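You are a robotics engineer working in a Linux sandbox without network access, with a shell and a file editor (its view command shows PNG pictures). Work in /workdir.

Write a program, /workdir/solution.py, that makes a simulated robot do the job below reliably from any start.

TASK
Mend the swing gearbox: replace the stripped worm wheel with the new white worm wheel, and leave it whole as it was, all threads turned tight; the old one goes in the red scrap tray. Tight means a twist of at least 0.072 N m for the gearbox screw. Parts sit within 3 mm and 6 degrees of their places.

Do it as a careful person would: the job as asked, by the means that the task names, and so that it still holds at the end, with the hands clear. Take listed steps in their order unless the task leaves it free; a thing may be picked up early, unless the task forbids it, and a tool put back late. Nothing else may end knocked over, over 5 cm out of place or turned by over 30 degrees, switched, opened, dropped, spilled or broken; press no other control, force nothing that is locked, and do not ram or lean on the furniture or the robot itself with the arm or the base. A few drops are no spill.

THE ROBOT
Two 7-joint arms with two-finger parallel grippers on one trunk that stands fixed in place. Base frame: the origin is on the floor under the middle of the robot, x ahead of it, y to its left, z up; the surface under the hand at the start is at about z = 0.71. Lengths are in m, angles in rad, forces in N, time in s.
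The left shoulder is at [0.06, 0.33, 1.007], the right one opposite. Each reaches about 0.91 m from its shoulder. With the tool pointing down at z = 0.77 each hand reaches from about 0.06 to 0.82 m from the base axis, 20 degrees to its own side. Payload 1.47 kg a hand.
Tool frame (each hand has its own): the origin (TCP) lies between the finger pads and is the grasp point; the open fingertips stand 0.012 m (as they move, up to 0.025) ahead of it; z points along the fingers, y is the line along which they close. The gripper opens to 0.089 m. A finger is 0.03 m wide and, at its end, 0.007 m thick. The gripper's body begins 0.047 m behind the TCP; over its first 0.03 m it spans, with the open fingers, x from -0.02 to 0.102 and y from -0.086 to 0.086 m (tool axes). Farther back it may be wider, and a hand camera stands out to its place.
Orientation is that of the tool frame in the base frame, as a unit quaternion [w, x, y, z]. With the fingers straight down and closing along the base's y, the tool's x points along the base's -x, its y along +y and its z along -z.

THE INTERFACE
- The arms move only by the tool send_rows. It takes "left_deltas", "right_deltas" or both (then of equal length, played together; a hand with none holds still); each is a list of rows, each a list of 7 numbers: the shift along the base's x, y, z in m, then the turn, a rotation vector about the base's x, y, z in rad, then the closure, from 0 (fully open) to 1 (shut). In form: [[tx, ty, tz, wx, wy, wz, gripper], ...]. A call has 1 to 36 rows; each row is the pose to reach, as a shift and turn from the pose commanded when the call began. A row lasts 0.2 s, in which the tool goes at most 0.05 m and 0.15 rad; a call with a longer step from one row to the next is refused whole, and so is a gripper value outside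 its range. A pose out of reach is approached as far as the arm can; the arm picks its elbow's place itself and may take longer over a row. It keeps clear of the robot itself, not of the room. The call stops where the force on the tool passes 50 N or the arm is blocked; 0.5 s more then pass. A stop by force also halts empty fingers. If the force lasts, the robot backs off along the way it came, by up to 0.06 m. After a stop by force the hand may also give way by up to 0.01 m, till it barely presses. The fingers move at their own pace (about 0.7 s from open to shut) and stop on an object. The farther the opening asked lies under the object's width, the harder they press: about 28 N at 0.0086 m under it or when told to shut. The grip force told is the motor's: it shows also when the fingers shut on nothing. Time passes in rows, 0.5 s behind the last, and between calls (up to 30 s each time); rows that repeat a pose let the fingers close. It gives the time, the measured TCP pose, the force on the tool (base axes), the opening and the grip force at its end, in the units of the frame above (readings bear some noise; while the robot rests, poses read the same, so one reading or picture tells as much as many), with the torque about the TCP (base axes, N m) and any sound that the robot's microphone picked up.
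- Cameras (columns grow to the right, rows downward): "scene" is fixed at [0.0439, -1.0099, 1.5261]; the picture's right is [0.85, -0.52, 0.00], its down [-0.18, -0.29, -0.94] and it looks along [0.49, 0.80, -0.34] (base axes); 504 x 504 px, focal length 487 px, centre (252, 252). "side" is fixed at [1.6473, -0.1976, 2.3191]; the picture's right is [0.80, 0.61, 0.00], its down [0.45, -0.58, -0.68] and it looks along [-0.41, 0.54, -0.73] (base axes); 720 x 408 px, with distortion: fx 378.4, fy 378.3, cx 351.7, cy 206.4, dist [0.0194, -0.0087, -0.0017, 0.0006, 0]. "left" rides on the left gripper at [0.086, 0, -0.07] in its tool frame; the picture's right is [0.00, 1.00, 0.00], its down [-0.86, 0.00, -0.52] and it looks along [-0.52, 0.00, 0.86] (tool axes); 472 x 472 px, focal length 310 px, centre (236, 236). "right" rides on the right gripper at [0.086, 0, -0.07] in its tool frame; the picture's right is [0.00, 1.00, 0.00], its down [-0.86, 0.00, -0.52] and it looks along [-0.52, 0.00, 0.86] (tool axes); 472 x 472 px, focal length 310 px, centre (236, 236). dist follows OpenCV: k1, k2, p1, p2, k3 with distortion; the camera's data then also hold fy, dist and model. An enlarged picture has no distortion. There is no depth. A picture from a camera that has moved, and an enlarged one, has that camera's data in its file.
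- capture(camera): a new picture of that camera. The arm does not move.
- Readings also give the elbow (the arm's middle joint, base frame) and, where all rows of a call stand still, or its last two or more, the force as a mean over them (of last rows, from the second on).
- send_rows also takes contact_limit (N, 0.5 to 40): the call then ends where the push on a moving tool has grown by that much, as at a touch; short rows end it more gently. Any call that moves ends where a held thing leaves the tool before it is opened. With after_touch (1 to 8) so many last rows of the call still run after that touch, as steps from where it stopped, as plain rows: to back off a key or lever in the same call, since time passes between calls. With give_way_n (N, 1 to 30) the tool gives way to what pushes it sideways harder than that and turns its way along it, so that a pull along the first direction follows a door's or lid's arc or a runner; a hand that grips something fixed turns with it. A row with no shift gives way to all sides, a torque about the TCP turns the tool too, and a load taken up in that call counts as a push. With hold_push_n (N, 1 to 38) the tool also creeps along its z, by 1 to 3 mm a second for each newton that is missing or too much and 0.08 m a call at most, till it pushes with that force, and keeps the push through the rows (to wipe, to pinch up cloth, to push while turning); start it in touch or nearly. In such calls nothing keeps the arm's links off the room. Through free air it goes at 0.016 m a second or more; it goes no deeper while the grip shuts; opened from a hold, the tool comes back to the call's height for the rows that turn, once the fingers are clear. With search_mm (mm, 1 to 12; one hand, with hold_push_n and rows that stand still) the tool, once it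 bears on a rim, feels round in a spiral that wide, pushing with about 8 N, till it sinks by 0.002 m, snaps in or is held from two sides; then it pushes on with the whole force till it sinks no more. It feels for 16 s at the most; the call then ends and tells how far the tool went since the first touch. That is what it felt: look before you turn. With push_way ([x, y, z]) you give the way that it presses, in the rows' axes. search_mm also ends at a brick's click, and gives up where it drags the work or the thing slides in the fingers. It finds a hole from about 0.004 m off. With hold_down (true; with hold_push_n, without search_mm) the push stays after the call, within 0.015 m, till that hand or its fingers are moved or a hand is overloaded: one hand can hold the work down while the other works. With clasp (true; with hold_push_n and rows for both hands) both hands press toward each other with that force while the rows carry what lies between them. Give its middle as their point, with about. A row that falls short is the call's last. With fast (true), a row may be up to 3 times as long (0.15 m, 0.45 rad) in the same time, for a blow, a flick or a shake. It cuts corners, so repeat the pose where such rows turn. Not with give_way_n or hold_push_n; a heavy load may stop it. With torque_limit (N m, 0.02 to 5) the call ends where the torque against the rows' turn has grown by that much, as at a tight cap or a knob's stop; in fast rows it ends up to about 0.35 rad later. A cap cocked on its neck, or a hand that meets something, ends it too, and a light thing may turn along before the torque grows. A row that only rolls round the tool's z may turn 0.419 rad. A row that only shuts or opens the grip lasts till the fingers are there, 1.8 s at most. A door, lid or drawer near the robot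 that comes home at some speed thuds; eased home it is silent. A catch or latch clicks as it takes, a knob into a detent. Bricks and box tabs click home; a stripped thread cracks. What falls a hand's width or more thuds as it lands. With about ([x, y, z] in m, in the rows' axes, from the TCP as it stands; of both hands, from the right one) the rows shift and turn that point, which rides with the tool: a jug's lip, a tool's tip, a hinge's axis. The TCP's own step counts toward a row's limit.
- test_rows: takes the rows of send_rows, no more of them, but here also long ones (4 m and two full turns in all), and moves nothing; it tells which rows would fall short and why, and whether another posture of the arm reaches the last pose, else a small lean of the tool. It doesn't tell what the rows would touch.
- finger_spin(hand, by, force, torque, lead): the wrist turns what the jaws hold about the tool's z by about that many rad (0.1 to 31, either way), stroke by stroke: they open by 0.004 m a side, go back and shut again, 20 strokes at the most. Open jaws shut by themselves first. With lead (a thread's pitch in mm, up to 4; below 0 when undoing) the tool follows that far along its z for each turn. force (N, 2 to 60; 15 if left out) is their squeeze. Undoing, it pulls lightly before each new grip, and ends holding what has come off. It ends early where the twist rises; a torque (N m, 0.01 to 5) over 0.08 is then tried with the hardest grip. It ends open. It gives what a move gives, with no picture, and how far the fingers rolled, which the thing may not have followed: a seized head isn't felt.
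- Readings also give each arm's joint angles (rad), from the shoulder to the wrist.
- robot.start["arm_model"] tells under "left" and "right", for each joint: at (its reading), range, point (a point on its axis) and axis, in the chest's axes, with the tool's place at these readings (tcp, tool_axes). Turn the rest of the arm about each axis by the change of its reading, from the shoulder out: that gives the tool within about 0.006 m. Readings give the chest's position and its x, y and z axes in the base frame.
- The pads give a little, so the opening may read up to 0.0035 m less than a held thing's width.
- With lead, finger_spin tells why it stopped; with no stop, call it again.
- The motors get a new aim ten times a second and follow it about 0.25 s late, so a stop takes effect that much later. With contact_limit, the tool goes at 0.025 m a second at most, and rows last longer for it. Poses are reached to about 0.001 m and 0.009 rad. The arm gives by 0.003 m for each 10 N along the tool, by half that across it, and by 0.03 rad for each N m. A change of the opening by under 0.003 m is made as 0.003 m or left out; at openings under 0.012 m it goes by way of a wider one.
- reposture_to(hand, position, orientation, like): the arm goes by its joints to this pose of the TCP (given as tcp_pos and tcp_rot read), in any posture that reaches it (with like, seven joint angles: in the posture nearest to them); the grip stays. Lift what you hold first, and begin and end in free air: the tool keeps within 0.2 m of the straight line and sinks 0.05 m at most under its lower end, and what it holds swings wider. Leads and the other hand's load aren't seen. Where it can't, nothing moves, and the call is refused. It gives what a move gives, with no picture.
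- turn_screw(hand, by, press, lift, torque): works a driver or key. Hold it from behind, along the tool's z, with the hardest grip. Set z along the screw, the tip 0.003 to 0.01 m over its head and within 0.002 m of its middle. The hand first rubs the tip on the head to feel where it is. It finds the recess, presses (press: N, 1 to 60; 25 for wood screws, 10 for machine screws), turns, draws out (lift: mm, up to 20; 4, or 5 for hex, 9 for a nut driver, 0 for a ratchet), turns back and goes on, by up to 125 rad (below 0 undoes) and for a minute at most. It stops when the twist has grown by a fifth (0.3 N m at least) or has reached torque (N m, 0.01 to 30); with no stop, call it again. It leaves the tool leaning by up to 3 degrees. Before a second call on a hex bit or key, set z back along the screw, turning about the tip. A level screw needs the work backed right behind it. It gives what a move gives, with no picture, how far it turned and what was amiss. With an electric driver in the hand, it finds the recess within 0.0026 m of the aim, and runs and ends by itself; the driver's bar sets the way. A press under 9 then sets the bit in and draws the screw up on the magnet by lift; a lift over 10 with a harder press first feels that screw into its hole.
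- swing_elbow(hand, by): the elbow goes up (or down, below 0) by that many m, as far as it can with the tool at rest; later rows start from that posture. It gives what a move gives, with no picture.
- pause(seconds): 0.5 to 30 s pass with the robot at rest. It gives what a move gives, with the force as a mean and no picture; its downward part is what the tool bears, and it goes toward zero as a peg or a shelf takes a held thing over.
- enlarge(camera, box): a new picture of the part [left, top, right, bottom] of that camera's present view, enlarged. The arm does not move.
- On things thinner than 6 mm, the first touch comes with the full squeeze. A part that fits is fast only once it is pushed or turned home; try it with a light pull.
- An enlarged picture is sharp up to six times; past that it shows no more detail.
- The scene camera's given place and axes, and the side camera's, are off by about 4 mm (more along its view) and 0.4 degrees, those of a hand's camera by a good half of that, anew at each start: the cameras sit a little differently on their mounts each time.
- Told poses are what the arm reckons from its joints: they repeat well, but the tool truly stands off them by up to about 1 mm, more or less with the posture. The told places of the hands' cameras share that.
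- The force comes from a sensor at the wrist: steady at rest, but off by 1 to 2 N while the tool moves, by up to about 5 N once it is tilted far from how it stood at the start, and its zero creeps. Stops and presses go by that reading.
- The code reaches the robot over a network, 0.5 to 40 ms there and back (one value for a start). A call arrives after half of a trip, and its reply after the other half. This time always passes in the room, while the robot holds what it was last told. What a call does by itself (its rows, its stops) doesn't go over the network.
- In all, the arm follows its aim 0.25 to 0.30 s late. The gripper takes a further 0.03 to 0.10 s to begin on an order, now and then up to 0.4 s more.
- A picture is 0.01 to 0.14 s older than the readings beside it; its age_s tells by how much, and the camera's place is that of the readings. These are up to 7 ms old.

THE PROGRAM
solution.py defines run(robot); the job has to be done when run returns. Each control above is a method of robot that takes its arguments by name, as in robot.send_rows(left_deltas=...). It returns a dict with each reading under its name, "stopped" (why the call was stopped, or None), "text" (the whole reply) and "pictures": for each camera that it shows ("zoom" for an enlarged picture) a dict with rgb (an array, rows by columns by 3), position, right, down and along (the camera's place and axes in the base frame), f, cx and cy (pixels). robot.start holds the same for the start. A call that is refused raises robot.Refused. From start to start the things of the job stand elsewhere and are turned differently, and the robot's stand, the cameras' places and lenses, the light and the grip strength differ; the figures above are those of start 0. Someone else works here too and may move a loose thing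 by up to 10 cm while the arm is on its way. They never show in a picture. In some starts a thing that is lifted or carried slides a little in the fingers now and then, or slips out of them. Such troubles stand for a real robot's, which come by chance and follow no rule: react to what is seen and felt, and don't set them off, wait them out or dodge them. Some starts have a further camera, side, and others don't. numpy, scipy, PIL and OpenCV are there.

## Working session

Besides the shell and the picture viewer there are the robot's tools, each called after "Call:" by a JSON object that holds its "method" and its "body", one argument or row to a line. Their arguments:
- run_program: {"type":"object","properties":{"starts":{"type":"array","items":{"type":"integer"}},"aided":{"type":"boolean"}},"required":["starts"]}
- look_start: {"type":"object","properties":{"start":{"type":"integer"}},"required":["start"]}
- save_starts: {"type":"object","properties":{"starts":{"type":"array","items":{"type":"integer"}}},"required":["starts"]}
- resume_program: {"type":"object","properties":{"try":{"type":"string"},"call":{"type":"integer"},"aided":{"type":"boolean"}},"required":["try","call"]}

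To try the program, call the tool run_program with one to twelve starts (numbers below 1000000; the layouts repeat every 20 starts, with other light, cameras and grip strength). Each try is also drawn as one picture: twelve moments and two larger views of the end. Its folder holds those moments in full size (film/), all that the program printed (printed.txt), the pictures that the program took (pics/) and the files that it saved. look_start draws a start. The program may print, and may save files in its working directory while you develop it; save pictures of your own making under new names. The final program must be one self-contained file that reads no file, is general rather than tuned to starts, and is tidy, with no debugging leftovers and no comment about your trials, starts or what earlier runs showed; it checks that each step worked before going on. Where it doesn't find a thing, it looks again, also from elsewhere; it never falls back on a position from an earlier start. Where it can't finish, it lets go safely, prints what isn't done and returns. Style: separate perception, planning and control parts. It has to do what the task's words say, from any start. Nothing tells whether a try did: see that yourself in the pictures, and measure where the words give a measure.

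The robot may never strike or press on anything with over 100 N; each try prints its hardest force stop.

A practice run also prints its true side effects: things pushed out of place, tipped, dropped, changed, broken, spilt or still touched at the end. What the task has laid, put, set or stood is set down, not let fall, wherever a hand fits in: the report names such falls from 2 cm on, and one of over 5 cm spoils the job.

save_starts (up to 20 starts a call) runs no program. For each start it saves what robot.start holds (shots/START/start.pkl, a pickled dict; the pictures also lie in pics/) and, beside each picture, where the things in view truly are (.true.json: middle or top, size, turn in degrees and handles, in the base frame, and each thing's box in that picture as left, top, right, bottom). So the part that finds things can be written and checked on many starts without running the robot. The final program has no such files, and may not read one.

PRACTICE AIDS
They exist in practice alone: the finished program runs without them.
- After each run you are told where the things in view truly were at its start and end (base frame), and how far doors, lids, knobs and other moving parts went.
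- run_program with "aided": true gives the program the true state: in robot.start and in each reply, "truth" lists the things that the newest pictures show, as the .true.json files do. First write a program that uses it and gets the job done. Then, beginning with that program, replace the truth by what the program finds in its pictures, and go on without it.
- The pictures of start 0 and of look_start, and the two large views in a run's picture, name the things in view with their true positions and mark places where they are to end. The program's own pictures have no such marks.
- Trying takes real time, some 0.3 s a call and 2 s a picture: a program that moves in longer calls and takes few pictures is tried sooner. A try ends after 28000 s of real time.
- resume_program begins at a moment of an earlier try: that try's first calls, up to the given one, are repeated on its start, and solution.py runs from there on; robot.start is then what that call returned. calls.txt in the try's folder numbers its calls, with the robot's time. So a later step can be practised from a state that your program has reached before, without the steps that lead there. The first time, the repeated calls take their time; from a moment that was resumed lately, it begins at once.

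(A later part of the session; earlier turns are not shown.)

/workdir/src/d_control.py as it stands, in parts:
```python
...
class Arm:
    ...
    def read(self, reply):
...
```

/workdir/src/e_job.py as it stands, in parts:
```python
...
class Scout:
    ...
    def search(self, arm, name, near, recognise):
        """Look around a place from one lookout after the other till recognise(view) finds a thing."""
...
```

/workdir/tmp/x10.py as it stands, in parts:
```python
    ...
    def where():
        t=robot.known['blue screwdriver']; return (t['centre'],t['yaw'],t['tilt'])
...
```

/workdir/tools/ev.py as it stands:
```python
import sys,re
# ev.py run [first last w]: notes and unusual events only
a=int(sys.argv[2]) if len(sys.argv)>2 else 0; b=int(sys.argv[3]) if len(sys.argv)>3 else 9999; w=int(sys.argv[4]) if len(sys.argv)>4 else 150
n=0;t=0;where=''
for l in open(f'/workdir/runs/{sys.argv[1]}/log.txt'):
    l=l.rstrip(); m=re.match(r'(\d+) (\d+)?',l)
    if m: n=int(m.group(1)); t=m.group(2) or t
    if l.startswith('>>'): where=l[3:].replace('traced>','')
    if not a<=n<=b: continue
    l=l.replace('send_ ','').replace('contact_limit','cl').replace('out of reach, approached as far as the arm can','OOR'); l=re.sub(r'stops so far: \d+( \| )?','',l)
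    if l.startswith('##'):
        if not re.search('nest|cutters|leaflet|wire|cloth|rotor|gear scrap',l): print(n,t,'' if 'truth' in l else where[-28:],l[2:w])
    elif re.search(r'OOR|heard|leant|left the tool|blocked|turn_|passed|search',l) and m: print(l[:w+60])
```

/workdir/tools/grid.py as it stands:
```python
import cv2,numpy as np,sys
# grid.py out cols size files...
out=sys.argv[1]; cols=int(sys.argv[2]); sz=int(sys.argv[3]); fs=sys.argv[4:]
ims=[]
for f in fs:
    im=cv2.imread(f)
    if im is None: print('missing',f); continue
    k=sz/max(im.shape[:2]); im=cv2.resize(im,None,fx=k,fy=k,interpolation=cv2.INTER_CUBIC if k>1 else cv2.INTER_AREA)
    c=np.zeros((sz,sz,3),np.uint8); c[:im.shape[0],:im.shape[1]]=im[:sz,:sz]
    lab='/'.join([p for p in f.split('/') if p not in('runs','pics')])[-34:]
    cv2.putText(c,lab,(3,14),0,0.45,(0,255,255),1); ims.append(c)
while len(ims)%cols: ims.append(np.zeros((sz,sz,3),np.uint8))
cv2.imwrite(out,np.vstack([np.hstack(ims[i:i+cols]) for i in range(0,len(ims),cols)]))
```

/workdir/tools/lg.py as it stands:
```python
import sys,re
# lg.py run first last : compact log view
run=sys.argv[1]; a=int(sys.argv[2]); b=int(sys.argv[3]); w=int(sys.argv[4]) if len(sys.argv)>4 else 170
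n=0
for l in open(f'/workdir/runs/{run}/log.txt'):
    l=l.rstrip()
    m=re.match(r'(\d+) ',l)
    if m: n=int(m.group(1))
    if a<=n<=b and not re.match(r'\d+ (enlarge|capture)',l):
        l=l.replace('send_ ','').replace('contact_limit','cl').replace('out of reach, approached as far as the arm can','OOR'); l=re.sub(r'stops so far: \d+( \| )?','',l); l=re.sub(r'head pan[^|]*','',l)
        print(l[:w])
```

```bash
cd /workdir && cat > tmp/slips.py <<'E'
import glob,re,ast,numpy as np
NAMES={'knob':'cream pull knob','cover':'black gearbox cover','collar':'brass clutch collar','stripped wheel':'stripped worm wheel','white wheel':'white worm wheel'}
seen=set()
for f in sorted(glob.glob('runs/*/log.txt')):
    L=open(f).read().split('\n'); where=''
    for i,l in enumerate(L):
        if l.startswith('>>'): where=l[3:]
        if 'left the tool' in l and re.match(r'\d+ \d+ send',l):
            p=l.split(); o=float(p[p.index('o')+1]); pos=np.array(list(map(float,p[4:7])))
            m=re.search(r'\[(.*)\]',where); part=m.group(1) if m else '?'
            key=(f.split('start')[1],p[0],p[4])
            if key in seen or 'stroke' in where or 'let_fall' in where: continue
            seen.add(key)
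            end=''
            if part in NAMES:
                for l2 in L[i:i+400]:
                    if re.search('seize|grasp',l2) and l2.startswith('>>'): break
                    if l2.startswith('## truth '+NAMES[part]):
                        c=ast.literal_eval(re.search(r'\[.*\]',l2).group(0)); end=f'{np.linalg.norm(np.array(c[:2])-pos[:2]):.2f} z{c[2]} t{l2.split()[-1]}'
            print(f[5:-8],p[0],p[1],'z%.3f'%(pos[2]-0.71),'o',o,where[-50:],end)
E
python3 tmp/slips.py | tail -70
```

```text
023_start101 403 880 z0.358 o 0.0 tighten>fetch>hand_to_left 
025_start121 72 113 z0.095 o 0.0 open_cover>undo>spin 
025_start121 198 482 z0.216 o 0.0 scrap>search_tray>search>travel[stripped wheel] 0.03 z0.723 t108
025_start126 299 673 z0.095 o 0.0 run_down>spin 
025_start138 283 621 z0.095 o 0.0 run_down>spin 
025_start139 58 98 z0.095 o 0.0 open_cover>undo>spin 
025_start139 93 163 z0.303 o 0.0 open_cover>undo>loosen>aim_at>bring_tip 
028_start120 341 774 z0.202 o 0.0 put_in>inspect>sight_gearbox>sight>travel 
030_start132 102 214 z0.172 o 0.0 take_out>park>inspect_rack>sight>travel 
030_start143 227 537 z0.177 o 0.0 scrap>rise[stripped wheel] 0.05 z0.728 t33
030_start145 381 856 z0.095 o 0.0 put_in>spin 
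030_start146 368 766 z0.096 o 0.0 put_in>spin 
030_start147 607 1263 z0.277 o 0.0 let_go>put_down>lay_down 
030_start148 444 1003 z0.301 o 0.0 tighten>tighten>aim_at>measure_tip>travel 
030_start150 379 850 z0.095 o 0.0 put_in>spin 
030_start150 412 949 z0.095 o 0.0 put_in>spin 
033_start147 222 527 z0.147 o 0.0 remove>park>set_down>travel[stripped wheel] 0.02 z0.728 t0
035_start132 142 269 z0.202 o 0.0 seize_fallen>turn_over>lay>lean_over>travel[screw] 
035_start132 609 1208 z0.085 o 0.0 take_out>undo>fetch>take_from_left 
037_start172 145 286 z0.202 o 0.0 experiment>take_out>retrieve>lean_over>travel 
037_start172 1014 1785 z0.201 o 0.0 and_up>turn_over>lay>lean_over>travel[white wheel] 0.20 z0.723 t108
037_start172 1063 1860 z0.079 o 0.0 k_up>stand_up>turn_over>lay>lean_over>travel[knob] 0.01 z0.723 t180
037_start172 1542 2595 z0.092 o 0.0 xperiment>let_go>park>set_down>travel[white wheel] 0.04 z0.723 t108
041_start171 402 772 z0.226 o 0.0 k_up>stand_up>turn_over>lay>lean_over>travel[knob] 0.08 z0.723 t180
041_start171 708 1247 z0.265 o 0.0 xperiment>put_in>retrieve>lean_over>travel[collar] 
041_start171 821 1418 z0.262 o 0.0 experiment>let_go>park>lay>lean_over>travel[screw] 
041_start171 991 1695 z0.290 o 0.0 xperiment>put_in>retrieve>lean_over>travel[collar] 
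041_start172 107 219 z0.062 o 0.0 experiment>take_out>park>insert>travel 
041_start177 380 772 z0.173 o 0.0 experiment>park>set_down>travel[white wheel] 0.01 z0.723 t108
047_start223 88 152 z0.162 o 0.0 experiment>fetch>hand_to_left>travel 
047_start231 192 346 z0.057 o 0.0 experiment>tidy>lift>grip>stay 
047_start232 173 323 z0.199 o 0.0 experiment>tidy>lay>travel 
047_start237 196 363 z0.329 o 0.0 experiment>fetch>hand_to_left 
048_start221 211 373 z0.198 o 0.0293 experiment>tidy>lay>travel 
048_start223 89 156 z0.326 o 0.0 experiment>fetch>hand_to_left 
048_start223 111 186 z0.074 o 0.0 experiment>fetch>tidy>lift>rise 
048_start223 204 362 z0.240 o 0.0 experiment>fetch>hand_to_left>travel 
048_start233 75 123 z0.131 o 0.0 experiment>remove>park>set_down>travel[knob] 0.35 z0.013 t0
048_start233 540 703 z0.073 o 0.0 experiment>tidy>lift>rise 
048_start242 148 274 z0.076 o 0.0 experiment>fetch>lift>rise 
048_start242 167 305 z0.161 o 0.0 experiment>fetch>hand_to_left>travel 
049_start302 274 588 z0.304 o 0.0 scrap>search_tray>search>travel[stripped wheel] 0.09 z0.723 t108
049_start302 654 1388 z0.247 o 0.0 tighten>tighten>aim_at>measure_tip>bring_tip 
049_start302 691 1455 z0.076 o 0.0 tighten>fetch>lift>rise 
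049_start302 713 1493 z0.359 o 0.0 tighten>fetch>hand_to_left 
049_start313 206 463 z0.172 o 0.0 take_out>park>inspect_rack>sight>travel 
049_start315 294 621 z0.117 o 0.0 on>inspect>sight_gearbox>sight>travel[white wheel] 0.07 z0.723 t108
049_start315 336 684 z0.094 o 0.0 let_go>park>lay>lean_over>travel[white wheel] 0.13 z0.723 t108
049_start317 535 1192 z0.304 o 0.0 ten>tighten>aim_at>measure_tip>carry_tip>bring_tip 
049_start317 573 1262 z0.076 o 0.0 tighten>fetch>lift>rise 
049_start317 595 1299 z0.358 o 0.0 tighten>fetch>hand_to_left 
050_start312 645 1271 z0.095 o 0.0 experiment 
052_start231 370 654 z0.188 o 0.0 experiment>tidy>lay>travel 
053_start302 513 1116 z0.302 o 0.0 tighten>fetch>hand_to_left 
053_start305 47 72 z0.131 o 0.0 remove>park>set_down>travel[white wheel] 0.02 z0.728 t0
053_start305 87 124 z0.103 o 0.0 remove>park>set_down>travel[white wheel] 0.07 z0.723 t108
053_start305 323 639 z0.200 o 0.0 take_out>park>inspect_rack>sight>travel 
053_start308 169 355 z0.165 o 0.0 take_out>park>insert>travel 
053_start308 182 371 z0.203 o 0.0 _out>retrieve>is_in_hole>inspect_rack>sight>travel 
054_start308 176 363 z0.289 o 0.0 experiment>let_go>rest 
060_start325 468 899 z0.075 o 0.0 experiment>fetch>pick_up>stand_up>seize>rise[knob] 0.06 z0.734 t78
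060_start328 817 1512 z0.276 o 0.0 e>seize_fallen>turn_over>lean_heading>rest[collar] 
060_start334 126 246 z0.176 o 0.0 experiment>take_out>park>inspect_rack>sight>travel 
060_start334 315 626 z0.056 o 0.0 experiment>take_out>park>insert>touch_tip>touch 
060_start334 373 738 z0.253 o 0.0 experiment>take_out>retrieve>lean_over>travel 
060_start334 694 1346 z0.282 o 0.0 pick_up>stand_up>turn_over>lean_heading>rest[knob] 0.71 z0.01 t78
060_start337 75 123 z0.083 o 0.0 experiment>remove>park>set_down>travel[knob] 0.04 z0.72 t78
060_start337 115 183 z0.128 o 0.0 k_up>stand_up>turn_over>lay>lean_over>travel[knob] 1.32 z0.01 t78
060_start337 948 1241 z0.258 o 0.0 ment>let_go>park>lay>lean_over>travel[white wheel] 0.03 z0.723 t108
060_start337 1102 1502 z0.264 o 0.0 ment>let_go>park>lay>lean_over>travel[white wheel] 0.42 z0.012 t108
```

View /workdir/start0/pics/000_side.png

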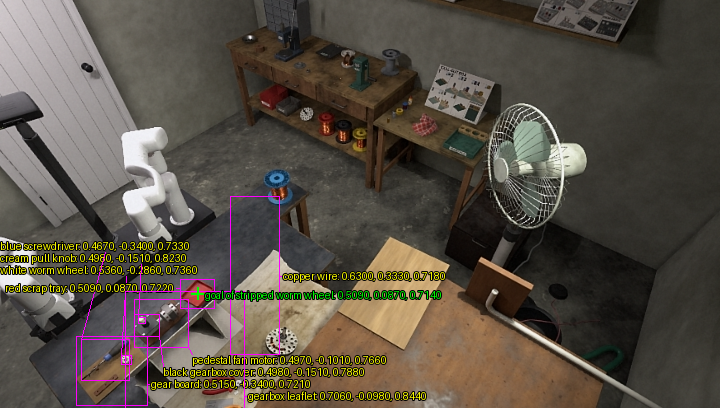

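```bash
cd /workdir && for s in 322 325 328 331 334; do echo == $s; cut -c1-170 runs/060_start$s/printed.txt | awk '{k=$0; sub(/^call [0-9]+/,"",k); if(k!=p) print; p=k}' | head -14; done
```

```text
== 322
The gearbox is mended.
white wheel recovered 326 433 [([0.4, 0.11, 0.728], 0)]
knob recovered 452 535 [([0.352, -0.106, 0.723], 0)]
collar recovered 554 594 [([0.394, 0.035, 0.715], 0)]
The gearbox is mended.
screw 0 True 682 762
call 819 experiment>put_in>retrieve>seize_fallen>seize>grip>stay[screw]: the fingers do not get at the fallen screw
call 903 experiment>put_in>retrieve>seize_fallen>seize>travel[screw]: something is in the way of the right hand
call 958 experiment>put_in>retrieve>seize_fallen>seize>grip>stay[screw]: the fingers do not get at the fallen screw
screw 1 False 782 1084
calls 1084 cpu 156
== 325
The gearbox is mended.
white wheel recovered 333 392 [([0.351, -0.08, 0.728], 0)]
call 431 experiment>fetch>pick_up>stand_up>seize>travel[knob]: something is in the way of the right hand
call 468 experiment>fetch>pick_up>stand_up>seize>rise[knob]: what the right hand held has slipped from it
knob recovered 411 562 [([0.41, 0.13, 0.723], 0)]
collar recovered 582 602 [([0.401, 0.055, 0.715], 0)]
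The gearbox is mended.
call 846 experiment>put_in>retrieve>seize_fallen>seize>grip>stay[screw]: the fingers do not get at the fallen screw
call 866 experiment>put_in>retrieve>is_in_hole>inspect_rack>sight[collar]: the screw rack is not to be seen
screw 0 False 746 1036
calls 1036 cpu 142
== 328
The gearbox is mended.
white wheel recovered 307 375 [([0.3, 0.063, 0.728], 0)]
knob recovered 394 477 [([0.393, 0.129, 0.723], 0)]
collar recovered 496 530 [([0.28, -0.012, 0.715], 180)]
The gearbox is mended.
screw 0 True 622 704
call 785 experiment>put_in>retrieve>seize_fallen>seize>grip>stay[screw]: the fingers do not get at the fallen screw
call 817 experiment>put_in>retrieve>seize_fallen>turn_over>lean_heading>rest[collar]: what the right hand held has slipped from it
call 837 experiment>put_in>retrieve>is_in_hole>inspect_rack>sight[collar]: the screw rack is not to be seen
screw 1 False 724 987
calls 987 cpu 130
== 331
The gearbox is mended.
white wheel recovered 315 349 [([0.314, 0.138, 0.728], 0)]
call 445 experiment>fetch>pick_up>grasp>grip>stay[knob]: the fingers did not find the knob
knob recovered 368 484 [([0.392, 0.126, 0.723], 0)]
collar recovered 503 537 []
The gearbox is mended.
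call 669 experiment>put_in>retrieve>lean_over[collar]: a screw has slipped from the hand
call 872 experiment>put_in>retrieve>seize_fallen>seize>grip>stay[screw]: the fingers do not get at the fallen screw
call 893 experiment>put_in>retrieve>is_in_hole>inspect_rack>sight[collar]: the screw rack is not to be seen
screw 0 False 622 1043
calls 1043 cpu 187
== 334
call 126 experiment>take_out>park>inspect_rack>sight>travel: what the right hand held has slipped from it
call 183 experiment>take_out>retrieve>lean_heading>can_follow: there is no room to turn a fallen part over
call 241 experiment>take_out>retrieve>withdraw>rise: the right arm does not reach [ 0.389 -0.139  0.86 ]
call 315 experiment>take_out>park>insert>touch_tip>touch: what the right hand held has slipped from it
call 373 experiment>take_out>retrieve>lean_over>travel: what the right hand held has slipped from it
The gearbox is mended.
white wheel recovered 629 664 [([0.394, 0.096, 0.728], 0)]
call 694 experiment>fetch>pick_up>stand_up>turn_over>lean_heading>rest[knob]: what the right hand held has slipped from it
call 771 experiment>fetch>pick_up>stand_up>seize>grip>stay[knob]: the fingers do not get at the fallen knob
call 985 experiment>fetch>pick_up>stand_up>locate_fallen>search_fallen>search>recognise>examine[knob]: the knob is not to be seen
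call 1007 experiment>fetch>pick_up>stand_up>seize>grip>stay[knob]: the fingers do not get at the fallen knob
knob LOST 683 1036 [([0.536, -1.076, 0.01], 78)]
calls 1036 cpu 200
```

```bash
cd /workdir && python3 tools/lg.py 060_start337 876 905 200 | grep -v "^>>" | tail -32; grep -n "truth" runs/060_start337/log.txt | head -14 | cut -c1-120
```

```text
876 1121 repos r 0.33 -0.4199 0.9997 h-0.325 F 0.0 0.2 0.9 Tz 0.01 o 0.0 J -0.3 0.0 -0.0 1.3 0.01
## DROPPED white wheel
877 1124 r 0.5217 -0.0054 0.8918 h-0.454 F 0.0 0.3 0.4 Tz 0.02 o 0.0 J 0.1 0.6 -0.3 1.0 1.25 n=14
## truth white worm wheel [0.593, -0.021, 0.723] 41.0 108
879 1127 r 0.5725 -0.0735 0.8921 h1.742 F 0.0 0.0 1.3 Tz 0.01 o 0.0 J -0.3 0.9 -0.5 1.1 -0.94 n=10
## find_lying Lying(middle=([ 0.5749, -0.0204, 0.7252]), tilt=(1.8849555921538759), direction=(0.6347098867094099), score=0.4128669500350952)
881 1130 r 0.5243 -0.0269 1.0301 h3.029 F -0.1 0.2 1.0 Tz 0.02 o 0.0 J -0.3 1.3 -0.6 1.5 -2.09 n=8
## truth screws [0.448, -0.055, 0.773] 0
## find_oddments [([ 0.5894, -0.0167, 0.724 ]), ([0.4094, 0.0203, 0.724 ]), ([ 0.7894, -0.1007, 0.724 ]), ([ 0.7364, -0.1617, 0.724 ]), ([0.4154, 0.0573, 0.724 ]), ([ 0.7934, -0.0207, 0.724 ]), ([ 0.6
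## find_lying Lying(middle=([ 0.5859, -0.0146, 0.7252]), tilt=(1.8849555921538759), direction=(5.6220906434188915), score=1.7856719493865967)
## find_lying Lying(middle=([ 0.6708, -0.247 , 0.7252]), tilt=(1.8849555921538759), direction=(1.3962634015954636), score=0.7460140585899353)
## find_lying Lying(middle=([0.7488, 0.1741, 0.7252]), tilt=(1.8849555921538759), direction=(0.5976728496723729), score=0.8900449275970459)
## find_lying Lying(middle=([ 0.6786, -0.1914, 0.7252]), tilt=(1.8849555921538759), direction=(4.92395894262116), score=0.4719352424144745)
## find_lying Lying(middle=([0.6736, 0.1559, 0.7219]), tilt=(0.5759586531581288), direction=(6.045230567891831), score=0.6817398071289062)
## find_lying Lying(middle=([ 0.6688, -0.0335, 0.7252]), tilt=(1.8849555921538759), direction=(1.3962634015954636), score=0.6870779395103455)
## find_lying Lying(middle=([0.4156, 0.0842, 0.7359]), tilt=(0.5759586531581288), direction=(5.273024793020025), score=0.48837369680404663)
## find_lying Lying(middle=([ 0.7121, -0.2547, 0.7252]), tilt=(1.8849555921538759), direction=(1.1846934393589936), score=0.6337026953697205)
891 1139 r 0.543 0.0064 0.8918 h-0.456 F 0.0 0.4 0.5 Tz 0.03 o 0.0 J 0.1 0.6 -0.4 1.1 1.29 n=14
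893 1142 r 0.5938 -0.0623 0.8916 h1.739 F -0.2 0.4 0.8 Tz 0.04 o 0.0 J -0.3 1.0 -0.6 1.2 -0.9 n=10
## find_lying Lying(middle=([ 0.5866, -0.016 , 0.7252]), tilt=(1.8849555921538759), direction=(5.585053606381854), score=1.7604645490646362)
895 1145 r 0.5919 -0.0205 0.8798 h2.446 F 0.1 0.1 0.8 Tz 0.02 o 0.0413 J -0.2 1.1 -0.8 1.3 -1.5 n=6
896 1150 r 0.5925 -0.0205 0.7638 h2.446 F -0.3 0.1 0.8 Tz 0.01 o 0.0413 J -0.1 0.9 -0.9 1.1 -1.43 n=3 cl=8
897 1154 r 0.5927 -0.0206 0.7443 h2.446 F 0.0 0.3 0.7 Tz 0.02 o 0.0413 J -0.1 0.9 -0.9 1.0 -1.43 n=14 cl=2
898 1155 r 0.5927 -0.0206 0.7442 h2.446 F 0.0 0.3 0.8 Tz 0.02 o 0.0288 J -0.1 0.9 -0.9 1.0 -1.43 n=3
899 1156 r 0.5928 -0.0206 0.7744 h2.446 F -0.2 0.4 0.2 Tz 0.0 o 0.0288 J -0.1 0.9 -0.9 1.1 -1.44 n=3
900 1158 r 0.5918 -0.0213 0.9102 h2.446 F -0.1 0.4 0.5 Tz 0.01 o 0.0288 J -0.2 1.1 -0.7 1.3 -1.51 n=4
901 1159 swing r 0.5923 -0.0209 0.91 h2.446 F -0.2 0.4 0.6 Tz 0.01 o 0.0288 J 0.4 0.1 -0.1 1.1 -1.88 by=0.2 right hand OOR: row 1
902 1162 r 0.3292 -0.4201 0.9992 h1.175 F 0.1 0.5 1.0 Tz 0.01 o 0.0288 J -0.1 -0.2 -0.1 1.3 -1.35 n=13
903 1165 repos r 0.3301 -0.4199 1.0001 h-0.323 F 0.1 0.3 0.9 Tz 0.01 o 0.0288 J -0.3 0.0 0.0 1.3 -0.0
## TROUBLE there is no room to turn a fallen part over
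## truth white worm wheel [0.33, -0.42, 0.979] -117.0 108
1:## truth pedestal fan motor [0.395, 0.012, 0.766] -73.0 0
2:## truth white worm wheel [0.595, -0.282, 0.736] 104.0 2
3:## truth black gearbox cover [0.41, -0.036, 0.788] -73.0 0
4:## truth cream pull knob [0.41, -0.036, 0.823] -73.0 0
5:## truth red scrap tray [0.568, 0.102, 0.722] -83.0 0
6:## truth blue screwdriver [0.517, -0.29, 0.733] -90.0 0
7:## truth gearbox leaflet [0.756, -0.048, 0.844] -90.0 0
8:## truth gear board [0.565, -0.29, 0.721] -90.0 0
9:## truth screws [0.371, -0.016, 0.773] 0 [0.389, -0.074, 0.773] 0 [0.448, -0.055, 0.773] 0
31:## truth screws [0.389, -0.074, 0.773] 0 [0.448, -0.055, 0.773] 0
41:## truth screws [0.371, -0.016, 0.773] 0 [0.389, -0.074, 0.773] 0 [0.448, -0.055, 0.773] 0
135:## truth white worm wheel [0.431, 0.193, 0.728] 104.0 0
182:## truth cream pull knob [0.502, -0.121, 0.722] -1.0 82
184:## truth cream pull knob [0.505, -0.121, 0.721] 1.0 82
```

```bash
cd /workdir && python3 tools/lg.py 060_start334 172 183 260 | grep -v "^>>\|find_" ; python3 tools/lg.py 060_start334 222 241 200 | grep -v "^>>\|find_"; head -4 runs/060_start334/log.txt
```

```text
## truth screws [0.352, -0.407, 0.713] 77 [0.431, -0.173, 0.773] 0 [0.493, -0.175, 0.773] 0
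173 334 r 0.3298 -0.4424 0.8823 h0.956 F 0.3 -0.5 0.2 Tz 0.0 o 0.0 J -0.1 -0.3 -0.2 0.9 -1.21 n=10
175 339 r 0.3432 -0.4199 0.8795 h-2.172 F 0.4 -0.4 0.1 Tz 0.0 o 0.0167 J -0.7 0.4 0.3 0.9 1.65 n=11
176 345 r 0.3434 -0.42 0.7557 h-2.170 F 0.5 -0.2 0.3 Tz -0.01 o 0.0167 J -0.8 0.5 0.1 0.3 1.79 n=4 cl=8
177 348 r 0.3436 -0.4202 0.7355 h-2.170 F 0.4 -0.1 0.5 Tz 0.0 o 0.0167 J -0.8 0.5 -0.1 0.2 1.94 n=14 cl=2
178 350 r 0.3435 -0.4202 0.7355 h-2.170 F 0.4 -0.2 0.4 Tz 0.0 o 0.0088 J -0.8 0.5 -0.1 0.2 1.94 n=3
179 351 r 0.3436 -0.4203 0.7647 h-2.170 F 0.4 -0.1 0.4 Tz -0.01 o 0.0088 J -0.8 0.5 0.1 0.4 1.77 n=3
180 352 r 0.3429 -0.42 0.9095 h-2.168 F 0.8 -0.1 0.0 Tz -0.01 o 0.0088 J -0.8 0.4 0.3 1.0 1.63 n=4
181 353 r 0.3303 -0.4204 1.0011 h-1.822 F 0.5 -0.5 0.4 Tz 0.0 o 0.0088 J -0.7 0.3 0.2 1.3 1.31 n=3
182 356 repos r 0.3297 -0.4202 0.9996 h-0.323 F 0.4 -0.2 0.3 Tz -0.01 o 0.0088 J -0.3 -0.0 -0.0 1.3 0.0
183 test_rows r right hand would fall short: row 3 (row 3: joint 6 at its end (1 is at the shoulder); short by 0.003 m and 0.122 rad; another posture of the arm reaches the last pose)
## TROUBLE there is no room to turn a fallen part over
222 418 r 0.3359 -0.1755 0.8801 h1.537 F 0.3 -0.2 0.4 Tz 0.0 o 0.0167 J 0.7 -0.2 -0.1 0.8 -0.96 n=4
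223 424 r 0.3365 -0.1762 0.7554 h1.537 F 0.3 -0.3 0.3 Tz 0.0 o 0.0167 J 0.7 -0.2 0.0 0.3 -1.03 n=4 cl=8
224 427 r 0.3358 -0.1756 0.7353 h1.528 F 0.7 -0.6 1.6 Tz 0.0 o 0.0167 J 0.7 -0.2 0.1 0.3 -1.06 n=14 cl=2 stopped in row 14 (right hand): touch
225 428 r 0.3357 -0.1754 0.7362 h1.528 F 0.6 -0.3 0.2 Tz -0.02 o 0.0167 J 0.7 -0.2 0.1 0.3 -1.05 n=1
226 429 r 0.3357 -0.1754 0.7362 h1.528 F 0.6 -0.3 0.2 Tz -0.01 o 0.0088 J 0.7 -0.2 0.1 0.3 -1.05 n=3
227 431 r 0.3357 -0.1756 0.7662 h1.527 F 0.5 -0.4 0.2 Tz 0.0 o 0.0088 J 0.7 -0.2 -0.0 0.4 -1.0 n=4
228 432 r 0.336 -0.1759 0.9101 h1.528 F 0.7 -0.3 0.4 Tz 0.0 o 0.0088 J 0.6 -0.1 -0.1 1.0 -0.96 n=4
229 435 r 0.3297 -0.4194 0.9996 h1.181 F 0.4 -0.1 0.2 Tz 0.01 o 0.0088 J 0.3 -0.5 -0.3 1.3 -1.17 n=7
230 438 repos r 0.3294 -0.42 0.9995 h-0.319 F 0.4 -0.2 0.3 Tz 0.0 o 0.0088 J -0.3 -0.0 -0.0 1.3 0.01
231 test_rows r every row is in reach
232 443 r 0.4486 -0.1112 0.8802 h0.526 F 0.3 -0.3 0.4 Tz -0.01 o 0.0088 J 0.1 0.4 -0.0 0.8 0.01 n=21
233 445 r 0.448 -0.1114 0.8387 h0.526 F 0.5 -0.1 0.5 Tz 0.0 o 0.0088 J 0.1 0.4 -0.1 0.7 0.04 n=2 cl=8
234 450 r 0.4225 -0.1255 0.8336 h0.519 F 0.3 -0.2 0.2 Tz 0.12 o 0.0088 J -1.4 2.2 0.3 -1.6 1.46 n=10
235 451 r 0.4227 -0.1257 0.8131 h0.515 F 0.5 -0.1 0.6 Tz 0.12 o 0.0088 J -1.4 2.2 0.4 -1.6 1.45 n=3
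236 453 r 0.4226 -0.1257 0.805 h0.509 F 0.6 -0.2 1.1 Tz 0.15 o 0.0088 J -1.4 2.3 0.5 -1.6 1.44 n=15 cl=2 stopped in row 9 (right hand): touch
237 455 r 0.4182 -0.1226 0.8073 h0.509 F 0.4 -0.1 0.4 Tz 0.11 o 0.0088 J -1.4 2.3 0.5 -1.6 1.43 n=3
238 457 r 0.4182 -0.1222 0.802 h0.516 F 0.7 -0.1 0.8 Tz 0.12 o 0.0088 J -1.4 2.3 0.5 -1.6 1.43 n=8 cl=2 stopped in row 7 (right hand): touch
## feel_down (np.True_, (1.0))
239 458 r 0.4181 -0.1223 0.8008 h0.515 F 0.6 0.0 0.5 Tz 0.1 o 0.018 J -1.4 2.3 0.5 -1.6 1.43 n=3
240 460 r 0.3888 -0.1391 0.8089 h0.515 F 0.5 -0.6 0.3 Tz 0.18 o 0.018 J -1.3 2.4 0.5 -1.7 1.47 n=4
241 461 r 0.3883 -0.1389 0.8331 h0.515 F 0.5 0.0 0.1 Tz 0.11 o 0.018 J -1.3 2.3 0.5 -1.7 1.53 n=2 right hand OOR: row 2 (row 2: the arm would meet the robot's body; short by 0.026 m and 0.0 rad)
## TROUBLE the right arm does not reach [ 0.389 -0.139  0.86 ]
## truth pedestal fan motor [0.465, -0.094, 0.766] -92.0 0
## truth white worm wheel [0.574, -0.318, 0.736] 109.0 0
## truth black gearbox cover [0.464, -0.144, 0.788] -92.0 0
## truth cream pull knob [0.464, -0.144, 0.823] -92.0 0
```

```bash
cd /workdir && for r in "322 782 1084" "325 746 900"; do set -- $r; echo == $1; head -9 runs/060_start$1/log.txt | grep "board\|driver\|cover\|white"; python3 tools/ev.py 060_start$1 $2 $3 150 | grep "truth\|TROUBLE" | cut -c1-190 | head -16; done
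```

```text
== 322
## truth white worm wheel [0.673, -0.203, 0.736] -73.0 0
## truth black gearbox cover [0.528, -0.041, 0.788] -91.0 0
## truth blue screwdriver [0.567, -0.24, 0.733] -90.0 0
## truth gear board [0.615, -0.24, 0.721] -90.0 0
784 1497   truth screws [0.498, -0.011, 0.778] 0
786 1502   truth screws [0.659, -0.322, 0.725] 0
802 1535   truth screws [0.528, -0.18, 0.713] 77
819 1568 allen>seize>grip>stay[screw]  TROUBLE the fingers do not get at the fallen screw
831 1582   truth screws [0.498, -0.011, 0.778] 0 [0.528, -0.18, 0.713] 77
833 1586   truth screws [0.528, -0.18, 0.713] 77 [0.659, -0.322, 0.725] 0
837 1592   truth screws [0.528, -0.18, 0.713] 77
848 1618 allen>seize>grip>stay[screw]  TROUBLE the fingers do not get at the fallen screw
860 1633   truth screws [0.498, -0.011, 0.778] 0 [0.528, -0.18, 0.713] 77
862 1637   truth screws [0.528, -0.18, 0.713] 77 [0.659, -0.322, 0.725] 0
866 1643   truth screws [0.528, -0.18, 0.713] 77
877 1670 allen>seize>grip>stay[screw]  TROUBLE the fingers do not get at the fallen screw
889 1684   truth screws [0.498, -0.011, 0.778] 0 [0.528, -0.18, 0.713] 77
891 1688   truth screws [0.528, -0.18, 0.713] 77 [0.659, -0.322, 0.725] 0
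895 1694   truth screws [0.528, -0.18, 0.713] 77
903 1715 e_fallen>seize>travel[screw]  TROUBLE something is in the way of the right hand
== 325
## truth white worm wheel [0.61, -0.142, 0.736] -1.0 0
## truth black gearbox cover [0.534, 0.001, 0.788] -95.0 0
## truth blue screwdriver [0.561, -0.203, 0.733] -92.0 0
## truth gear board [0.609, -0.205, 0.721] -92.0 0
748 1356   truth screws [0.541, -0.127, 0.721] 77
750 1360   truth screws [0.541, -0.127, 0.721] 77 [0.652, -0.289, 0.725] 0 [0.653, -0.257, 0.725] 0
754 1366   truth screws [0.541, -0.127, 0.721] 77
770 1393   truth screws [0.541, -0.127, 0.721] 77 [0.653, -0.257, 0.725] 0
771 1393   truth screws [0.541, -0.127, 0.721] 77
772 1393   truth screws [0.541, -0.127, 0.721] 77 [0.653, -0.257, 0.725] 0
773 1393   truth screws [0.541, -0.127, 0.721] 77
774 1393   truth screws [0.541, -0.127, 0.721] 77 [0.653, -0.257, 0.725] 0
776 1407   truth screws [0.541, -0.127, 0.721] 77
780 1414   truth screws [0.541, -0.127, 0.721] 77 [0.652, -0.289, 0.725] 0 [0.653, -0.257, 0.725] 0
790 1425   truth screws [0.541, -0.127, 0.721] 77 [0.653, -0.257, 0.725] 0
800 1435   truth screws [0.541, -0.127, 0.721] 77 [0.652, -0.289, 0.725] 0 [0.653, -0.257, 0.725] 0
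838 1511   truth screws [0.449, -0.26, 0.713] 77 [0.541, -0.127, 0.721] 77 [0.653, -0.257, 0.725] 0
846 1531 allen>seize>grip>stay[screw]  TROUBLE the fingers do not get at the fallen screw
847 1531   truth screws [0.449, -0.349, 0.713] 77
860 1550   truth screws [0.449, -0.349, 0.713] 77 [0.653, -0.257, 0.725] 0
```

```bash
cd /workdir && ls runs/060_start322/p8[01]*.png runs/060_start325/p7[5-7]*.png | tr '\n' ' '; python3 tools/lg.py 060_start322 808 819 170 | grep -v "^>>"; python3 tools/ev.py 060_start325 752 790 175 | grep -v truth | cut -c1-200 | sed 's/Lying(middle=//; s/tilt=//; s/direction=//' | head -30
```

```text
runs/060_start322/p800.png runs/060_start322/p802.png runs/060_start322/p803.png runs/060_start322/p804.png runs/060_start322/p805.png runs/060_start322/p806.png runs/060_start322/p807.png runs/060_start322/p808.png runs/060_start322/p809.png runs/060_start322/p810.png runs/060_start322/p812.png runs/060_start322/p814.png runs/060_start325/p750.png runs/060_start325/p752.png runs/060_start325/p754.png runs/060_start325/p756.png runs/060_start325/p762.png runs/060_start325/p764.png runs/060_start325/p766.png runs/060_start325/p767.png runs/060_start325/p768.png runs/060_start325/p769.png runs/060_start325/p770.png runs/060_start325/p771.png runs/060_start325/p772.png runs/060_start325/p773.png runs/060_start325/p774.png runs/060_start325/p776.png runs/060_start325/p778.png ## find_lying Lying(middle=([ 0.648 , -0.1702, 0.723 ]), tilt=(1.3439035240356338), direction=(0.7351687378347688), score=0.6079219579696655)
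## find_lying Lying(middle=([0.5761, 0.0013, 0.729 ]), tilt=(1.3439035240356338), direction=(0.6610946637606947), score=0.7008519172668457)
## find_lying Lying(middle=([ 0.6185, -0.312 , 0.723 ]), tilt=(1.3439035240356338), direction=(2.617993877991494), score=0.6503602266311646)
811 1550 r 0.4922 -0.1448 0.8821 h-0.685 F 0.3 0.4 -0.4 Tz 0.0 o 0.0 J 0.2 0.2 -0.0 0.9 1.12 n=14
813 1552 r 0.5267 -0.2238 0.8818 h1.514 F 0.1 0.4 -0.1 Tz 0.0 o 0.0 J 0.0 0.2 -0.0 0.9 -1.26 n=10
## find_lying Lying(middle=([ 0.5291, -0.1758, 0.715 ]), tilt=(1.3439035240356338), direction=(1.3221893275213894), score=1.462369680404663)
815 1558 r 0.5156 -0.1773 0.8799 h-0.247 F 0.3 0.5 -0.6 Tz 0.0 o 0.024 J 0.1 0.2 -0.0 0.9 0.59 n=8
816 1563 r 0.5166 -0.1779 0.7551 h-0.247 F 0.3 0.6 -0.2 Tz 0.01 o 0.024 J 0.2 0.1 -0.1 0.5 0.65 n=4 cl=8
817 1566 r 0.5164 -0.1776 0.7429 h-0.247 F 0.0 0.2 0.2 Tz 0.01 o 0.024 J 0.2 0.1 -0.1 0.5 0.65 n=14 cl=2 stopped in row 11 (right hand): touch
818 1567 r 0.5164 -0.1773 0.7441 h-0.247 F 0.2 0.5 -0.5 Tz 0.02 o 0.024 J 0.2 0.1 -0.1 0.5 0.65 n=1
819 1568 r 0.5164 -0.1774 0.744 h-0.247 F 0.2 0.5 -0.3 Tz 0.02 o 0.024 J 0.2 0.1 -0.1 0.5 0.65 n=3
## TROUBLE the fingers do not get at the fallen screw
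752 1363 e>inspect_rack>sight[collar]  find_pattern [ 0.6541 -0.2573] -1.6044 sc [0.47 1.13 1.24] off [1.2 0.2 0.3]
756 1368 >seize_fallen>examine[screw]  find_lying ([ 0.4582, -0.1381, 0.715 ]), (1.3439035240356338), (0.7351687378347688), score=0.14415907859802246)
764 1389 locate_fallen>examine[screw]  find_lying ([ 0.4592, -0.2017, 0.7126]), (3.141592653589793), (0.03703703703703703), score=0.18098166584968567)
766 1393 >search_fallen>search[screw]  find_oddments [([0.5749, 0.0475, 0.7145]), ([0.5419, 0.0705, 0.7145]), ([ 0.5689, -0.2285, 0.7145]), ([ 0.5669, -0.2555, 0.7145]), ([ 0.4059, -0.4355, 0.7145]), 
767 1393 llen>search>recognise[screw]  find_lying ([0.589 , 0.0444, 0.7266]), (3.141592653589793), (-0.07407407407407408), score=0.6650227308273315)
768 1393 llen>search>recognise[screw]  find_lying ([ 0.5466, -0.1274, 0.723 ]), (1.3439035240356338), (0.10045885112535886), score=1.1495506763458252)
769 1393 llen>search>recognise[screw]  find_lying ([ 0.6933, -0.0988, 0.715 ]), (1.3439035240356338), (1.7082922149572926), score=0.5172231197357178)
770 1393 llen>search>recognise[screw]  find_lying ([ 0.6145, -0.249 , 0.723 ]), (1.3439035240356338), (1.3962634015954636), score=0.6039232015609741)
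771 1393 llen>search>recognise[screw]  find_lying ([0.5876, 0.0428, 0.729 ]), (1.3439035240356338), (3.8767613914245618), score=0.5845872163772583)
772 1393 llen>search>recognise[screw]  find_lying ([ 0.6003, -0.2897, 0.723 ]), (1.3439035240356338), (4.225827241823428), score=0.605998158454895)
773 1393 llen>search>recognise[screw]  find_lying ([ 0.7155, -0.1171, 0.715 ]), (1.3439035240356338), (1.7823662890313665), score=0.49985045194625854)
774 1393 llen>search>recognise[screw]  find_lying ([ 0.69 , -0.2412, 0.723 ]), (1.3439035240356338), (3.141592653589793), score=0.4923948645591736)
778 1410 rch>recognise>examine[screw]  find_lying ([ 0.5452, -0.1281, 0.715 ]), (1.3439035240356338), (0.0), score=0.62154221534729)
780 1414 >search_fallen>search[screw]  find_oddments [([ 0.6609, -0.2655, 0.7145]), ([ 0.6589, -0.2975, 0.7145]), ([ 0.4069, -0.4345, 0.7145]), ([ 0.5189, -0.4295, 0.7145]), ([ 0.2609, -0.0995, 0.7145
781 1414 llen>search>recognise[screw]  find_lying ([ 0.2595, -0.1002, 0.715 ]), (1.3439035240356338), (1.2587675134330676), score=0.49985170364379883)
782 1414 llen>search>recognise[screw]  find_lying ([ 0.7212, -0.1496, 0.715 ]), (1.3439035240356338), (4.537856055185257), score=0.5977742671966553)
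783 1414 llen>search>recognise[screw]  find_lying ([ 0.4308, -0.3762, 0.715 ]), (1.3439035240356338), (0.1374958881623959), score=0.5053227543830872)
784 1414 llen>search>recognise[screw]  find_lying ([ 0.2837, -0.1389, 0.715 ]), (1.3439035240356338), (4.812847831510048), score=0.4963219463825226)
785 1414 llen>search>recognise[screw]  find_lying ([ 0.2834, -0.1902, 0.715 ]), (1.3439035240356338), (4.812847831510048), score=0.49648672342300415)
786 1414 llen>search>recognise[screw]  find_lying ([ 0.2835, -0.1906, 0.715 ]), (1.3439035240356338), (4.812847831510048), score=0.5152310729026794)
787 1414 llen>search>recognise[screw]  find_lying ([ 0.6915, -0.1088, 0.715 ]), (1.3439035240356338), (4.537856055185257), score=0.511906087398529)
788 1414 llen>search>recognise[screw]  find_lying ([ 0.7129, -0.0838, 0.715 ]), (1.3439035240356338), (4.611930129259331), score=0.39232638478279114)
790 1425 >search_fallen>search[screw]  find_oddments [([ 0.6599, -0.2555, 0.7145]), ([0.3649, 0.0195, 0.7145]), ([0.3799, 0.0375, 0.7145]), ([ 0.3869, -0.0395, 0.7145]), ([ 0.3529, -0.0625, 0.7145]), 
```

```bash
cd /workdir && python3 tools/grid.py tmp/g.png 3 400 runs/060_start322/p802.png runs/060_start322/p812.png runs/060_start322/p814.png runs/060_start325/p766.png runs/060_start325/p776.png runs/060_start325/p778.png; grep -n "def find_lying" -B42 -A62 src/b_sight.py
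```

```text
175-
176-
177-@dataclass
178-class Lying:
179-    """A part as it has come to rest: its middle, its axis's tilt, and where its top end points."""
180-    middle: np.ndarray
181-    tilt: float
182-    direction: float
183-    score: float = 0.0
184-
185-    @property
186-    def axes(self):
187-        return turn(self.direction * UP) @ turn([0, self.tilt, 0])
188-
189-
190-def find_oddments(view, part, near, within, count):
191-    """The places where something of a part's size and colour stands out most from the ground around it."""
192-    grid, z = Grid(near, within, 0.001), TABLE + part.shape.width / 2
193-    size = part.shape.width / grid.step
194-    image, covered = view.from_above(grid, z)
195-    shades = np.uint8(np.clip(150 * np.sqrt(image), 0, 255))
196-    contrast = np.linalg.norm(shades - np.float32(cv2.medianBlur(shades, 2 * int(1.5 * size) + 1)), axis=2)
197-    odd = np.minimum(1, contrast / 40) * tinted(view, image, part) * covered
198-    scores = (blur(odd, size / 3) - 1.7 * blur(odd, size)) * (1 - grid.distances(grid.centre) / 3 / within)
199-    return [at(xy, z) for xy, _ in grid.peaks(scores, grid.centre, within, count, part.height)]
200-
201-
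202-def outline(view, part, lying, step):
203-    """The edge that a lying part shows on the level plane through its middle, as a kernel."""
204-    around = np.linspace(0, 2 * np.pi, 24, endpoint=False)
205-    circles = np.array([np.c_[radius * unit(around).T, 0 * around + height] for height, radius in part.shape.outline])
206-    rays = lying.middle + circles @ lying.axes.T - view.eye
207-    cells = (view.eye + rays * (lying.middle[2] - view.eye[2]) / rays[..., 2:] - lying.middle)[..., 1::-1] / step
208-    half = int(np.abs(cells).max()) + 4
209-    mask = np.zeros((6 * half + 3,) * 2, np.uint8)
210-    for ends in zip(cells, cells[1:]):
211-        cv2.fillConvexPoly(mask, cv2.convexHull(np.int32(3 * (np.vstack(ends) + half) + 1.5)), 1)
212-    along_x, along_y = np.gradient(blur(mask, 1.5)[1::3, 1::3])
213-    slope = along_x + 1j * along_y
214-    return slope ** 2 / np.sum(np.abs(slope) ** 2)
215-
216-
217:def find_lying(views, part, near, within, floors, turns=36):
218-    """The way of lying around a place that best fits a part's outline in views that agree to a millimetre."""
219-    step = max(part.shape.width / 40, *(0.8 * view.grain(near) for view in views))
220-    grid = Grid(near, within + part.height, step)
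221-    window = np.ones((2 * int(0.0008 / step) + 1,) * 2)
222-    fields = {}
223-
224-    def fit(guess):
225-        z = guess.middle[2]
226-        if z not in fields:
227-            fields[z] = [np.mean(edge_field(view, grid, z) ** 2, axis=2) for view in views]
228-        fits = [correlate(field, outline(view, part, guess, step)) for view, field in zip(views, fields[z])]
229-        scores = np.mean([0.8 * cv2.dilate(each, window) + 0.2 * each for each in fits], axis=0)
230-        xy, score = grid.peak(scores, near[:2], within)
231-        return Lying(at(xy, z), guess.tilt, guess.direction, score)
232-
233-    def best(guesses):
234-        return max(map(fit, guesses), key=lambda lying: lying.score)
235-
236-    rough = best(Lying(at(near, floor + part.shape.extent(tilt)), tilt, 2 * np.pi * k / turns)
237-                 for floor in floors for tilt in part.shape.tilts for k in range(turns if 0 < tilt < 3 else 1))
238-    return best(Lying(rough.middle, rough.tilt, rough.direction + aside) for aside in np.linspace(-4, 4, 7) / turns)
239-
240-
241-def crossing(sightings):
242-    """The point nearest to the lines of sight, given as (view, a point on the line) pairs."""
243-    across = [np.eye(3) - np.outer(point - view.eye, point - view.eye) / length(point - view.eye) ** 2
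244-              for view, point in sightings]
245-    return np.linalg.solve(sum(across), sum(a @ view.eye for a, (view, _) in zip(across, sightings)))
246-
247-
248-def laid_out(layout, centre, axis):
249-    return centre + layout @ np.array([unit(axis), unit(axis + np.pi / 2)])
250-
251-
252-@dataclass
253-class Pattern:
254-    """Three screws or screw holes: the pose that fits them, and where and how well each is seen.
255-
256-    The gearbox's centre is its spindle, and its axis points from there to the motor.
257-    """
258-    centre: np.ndarray
259-    axis: float
260-    holes: np.ndarray
261-    places: np.ndarray
262-    scores: np.ndarray
263-
264-    @property
265-    def visible(self):
266-        return self.scores > 0.6
267-
268-    @property
269-    def count(self):
270-        return int(np.sum(self.visible))
271-
272-
273-def find_pattern(view, layout, marks, near, within, axis=None):
274-    """A layout of three marks, each given as (rims, height), around a place and turned about like axis."""
275-    grid = Grid(near, within + 0.052, max(0.8 * view.grain(at(near, marks[0][1])), 0.00025))
276-    play = 0.0008 + grid.step
277-    levels = {mark: rim_scores(view, grid, *mark) for mark in set(marks)}
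278-    scores = [levels[mark] for mark in marks]
279-    window = np.ones((2 * int(play / grid.step) + 1,) * 2)
```

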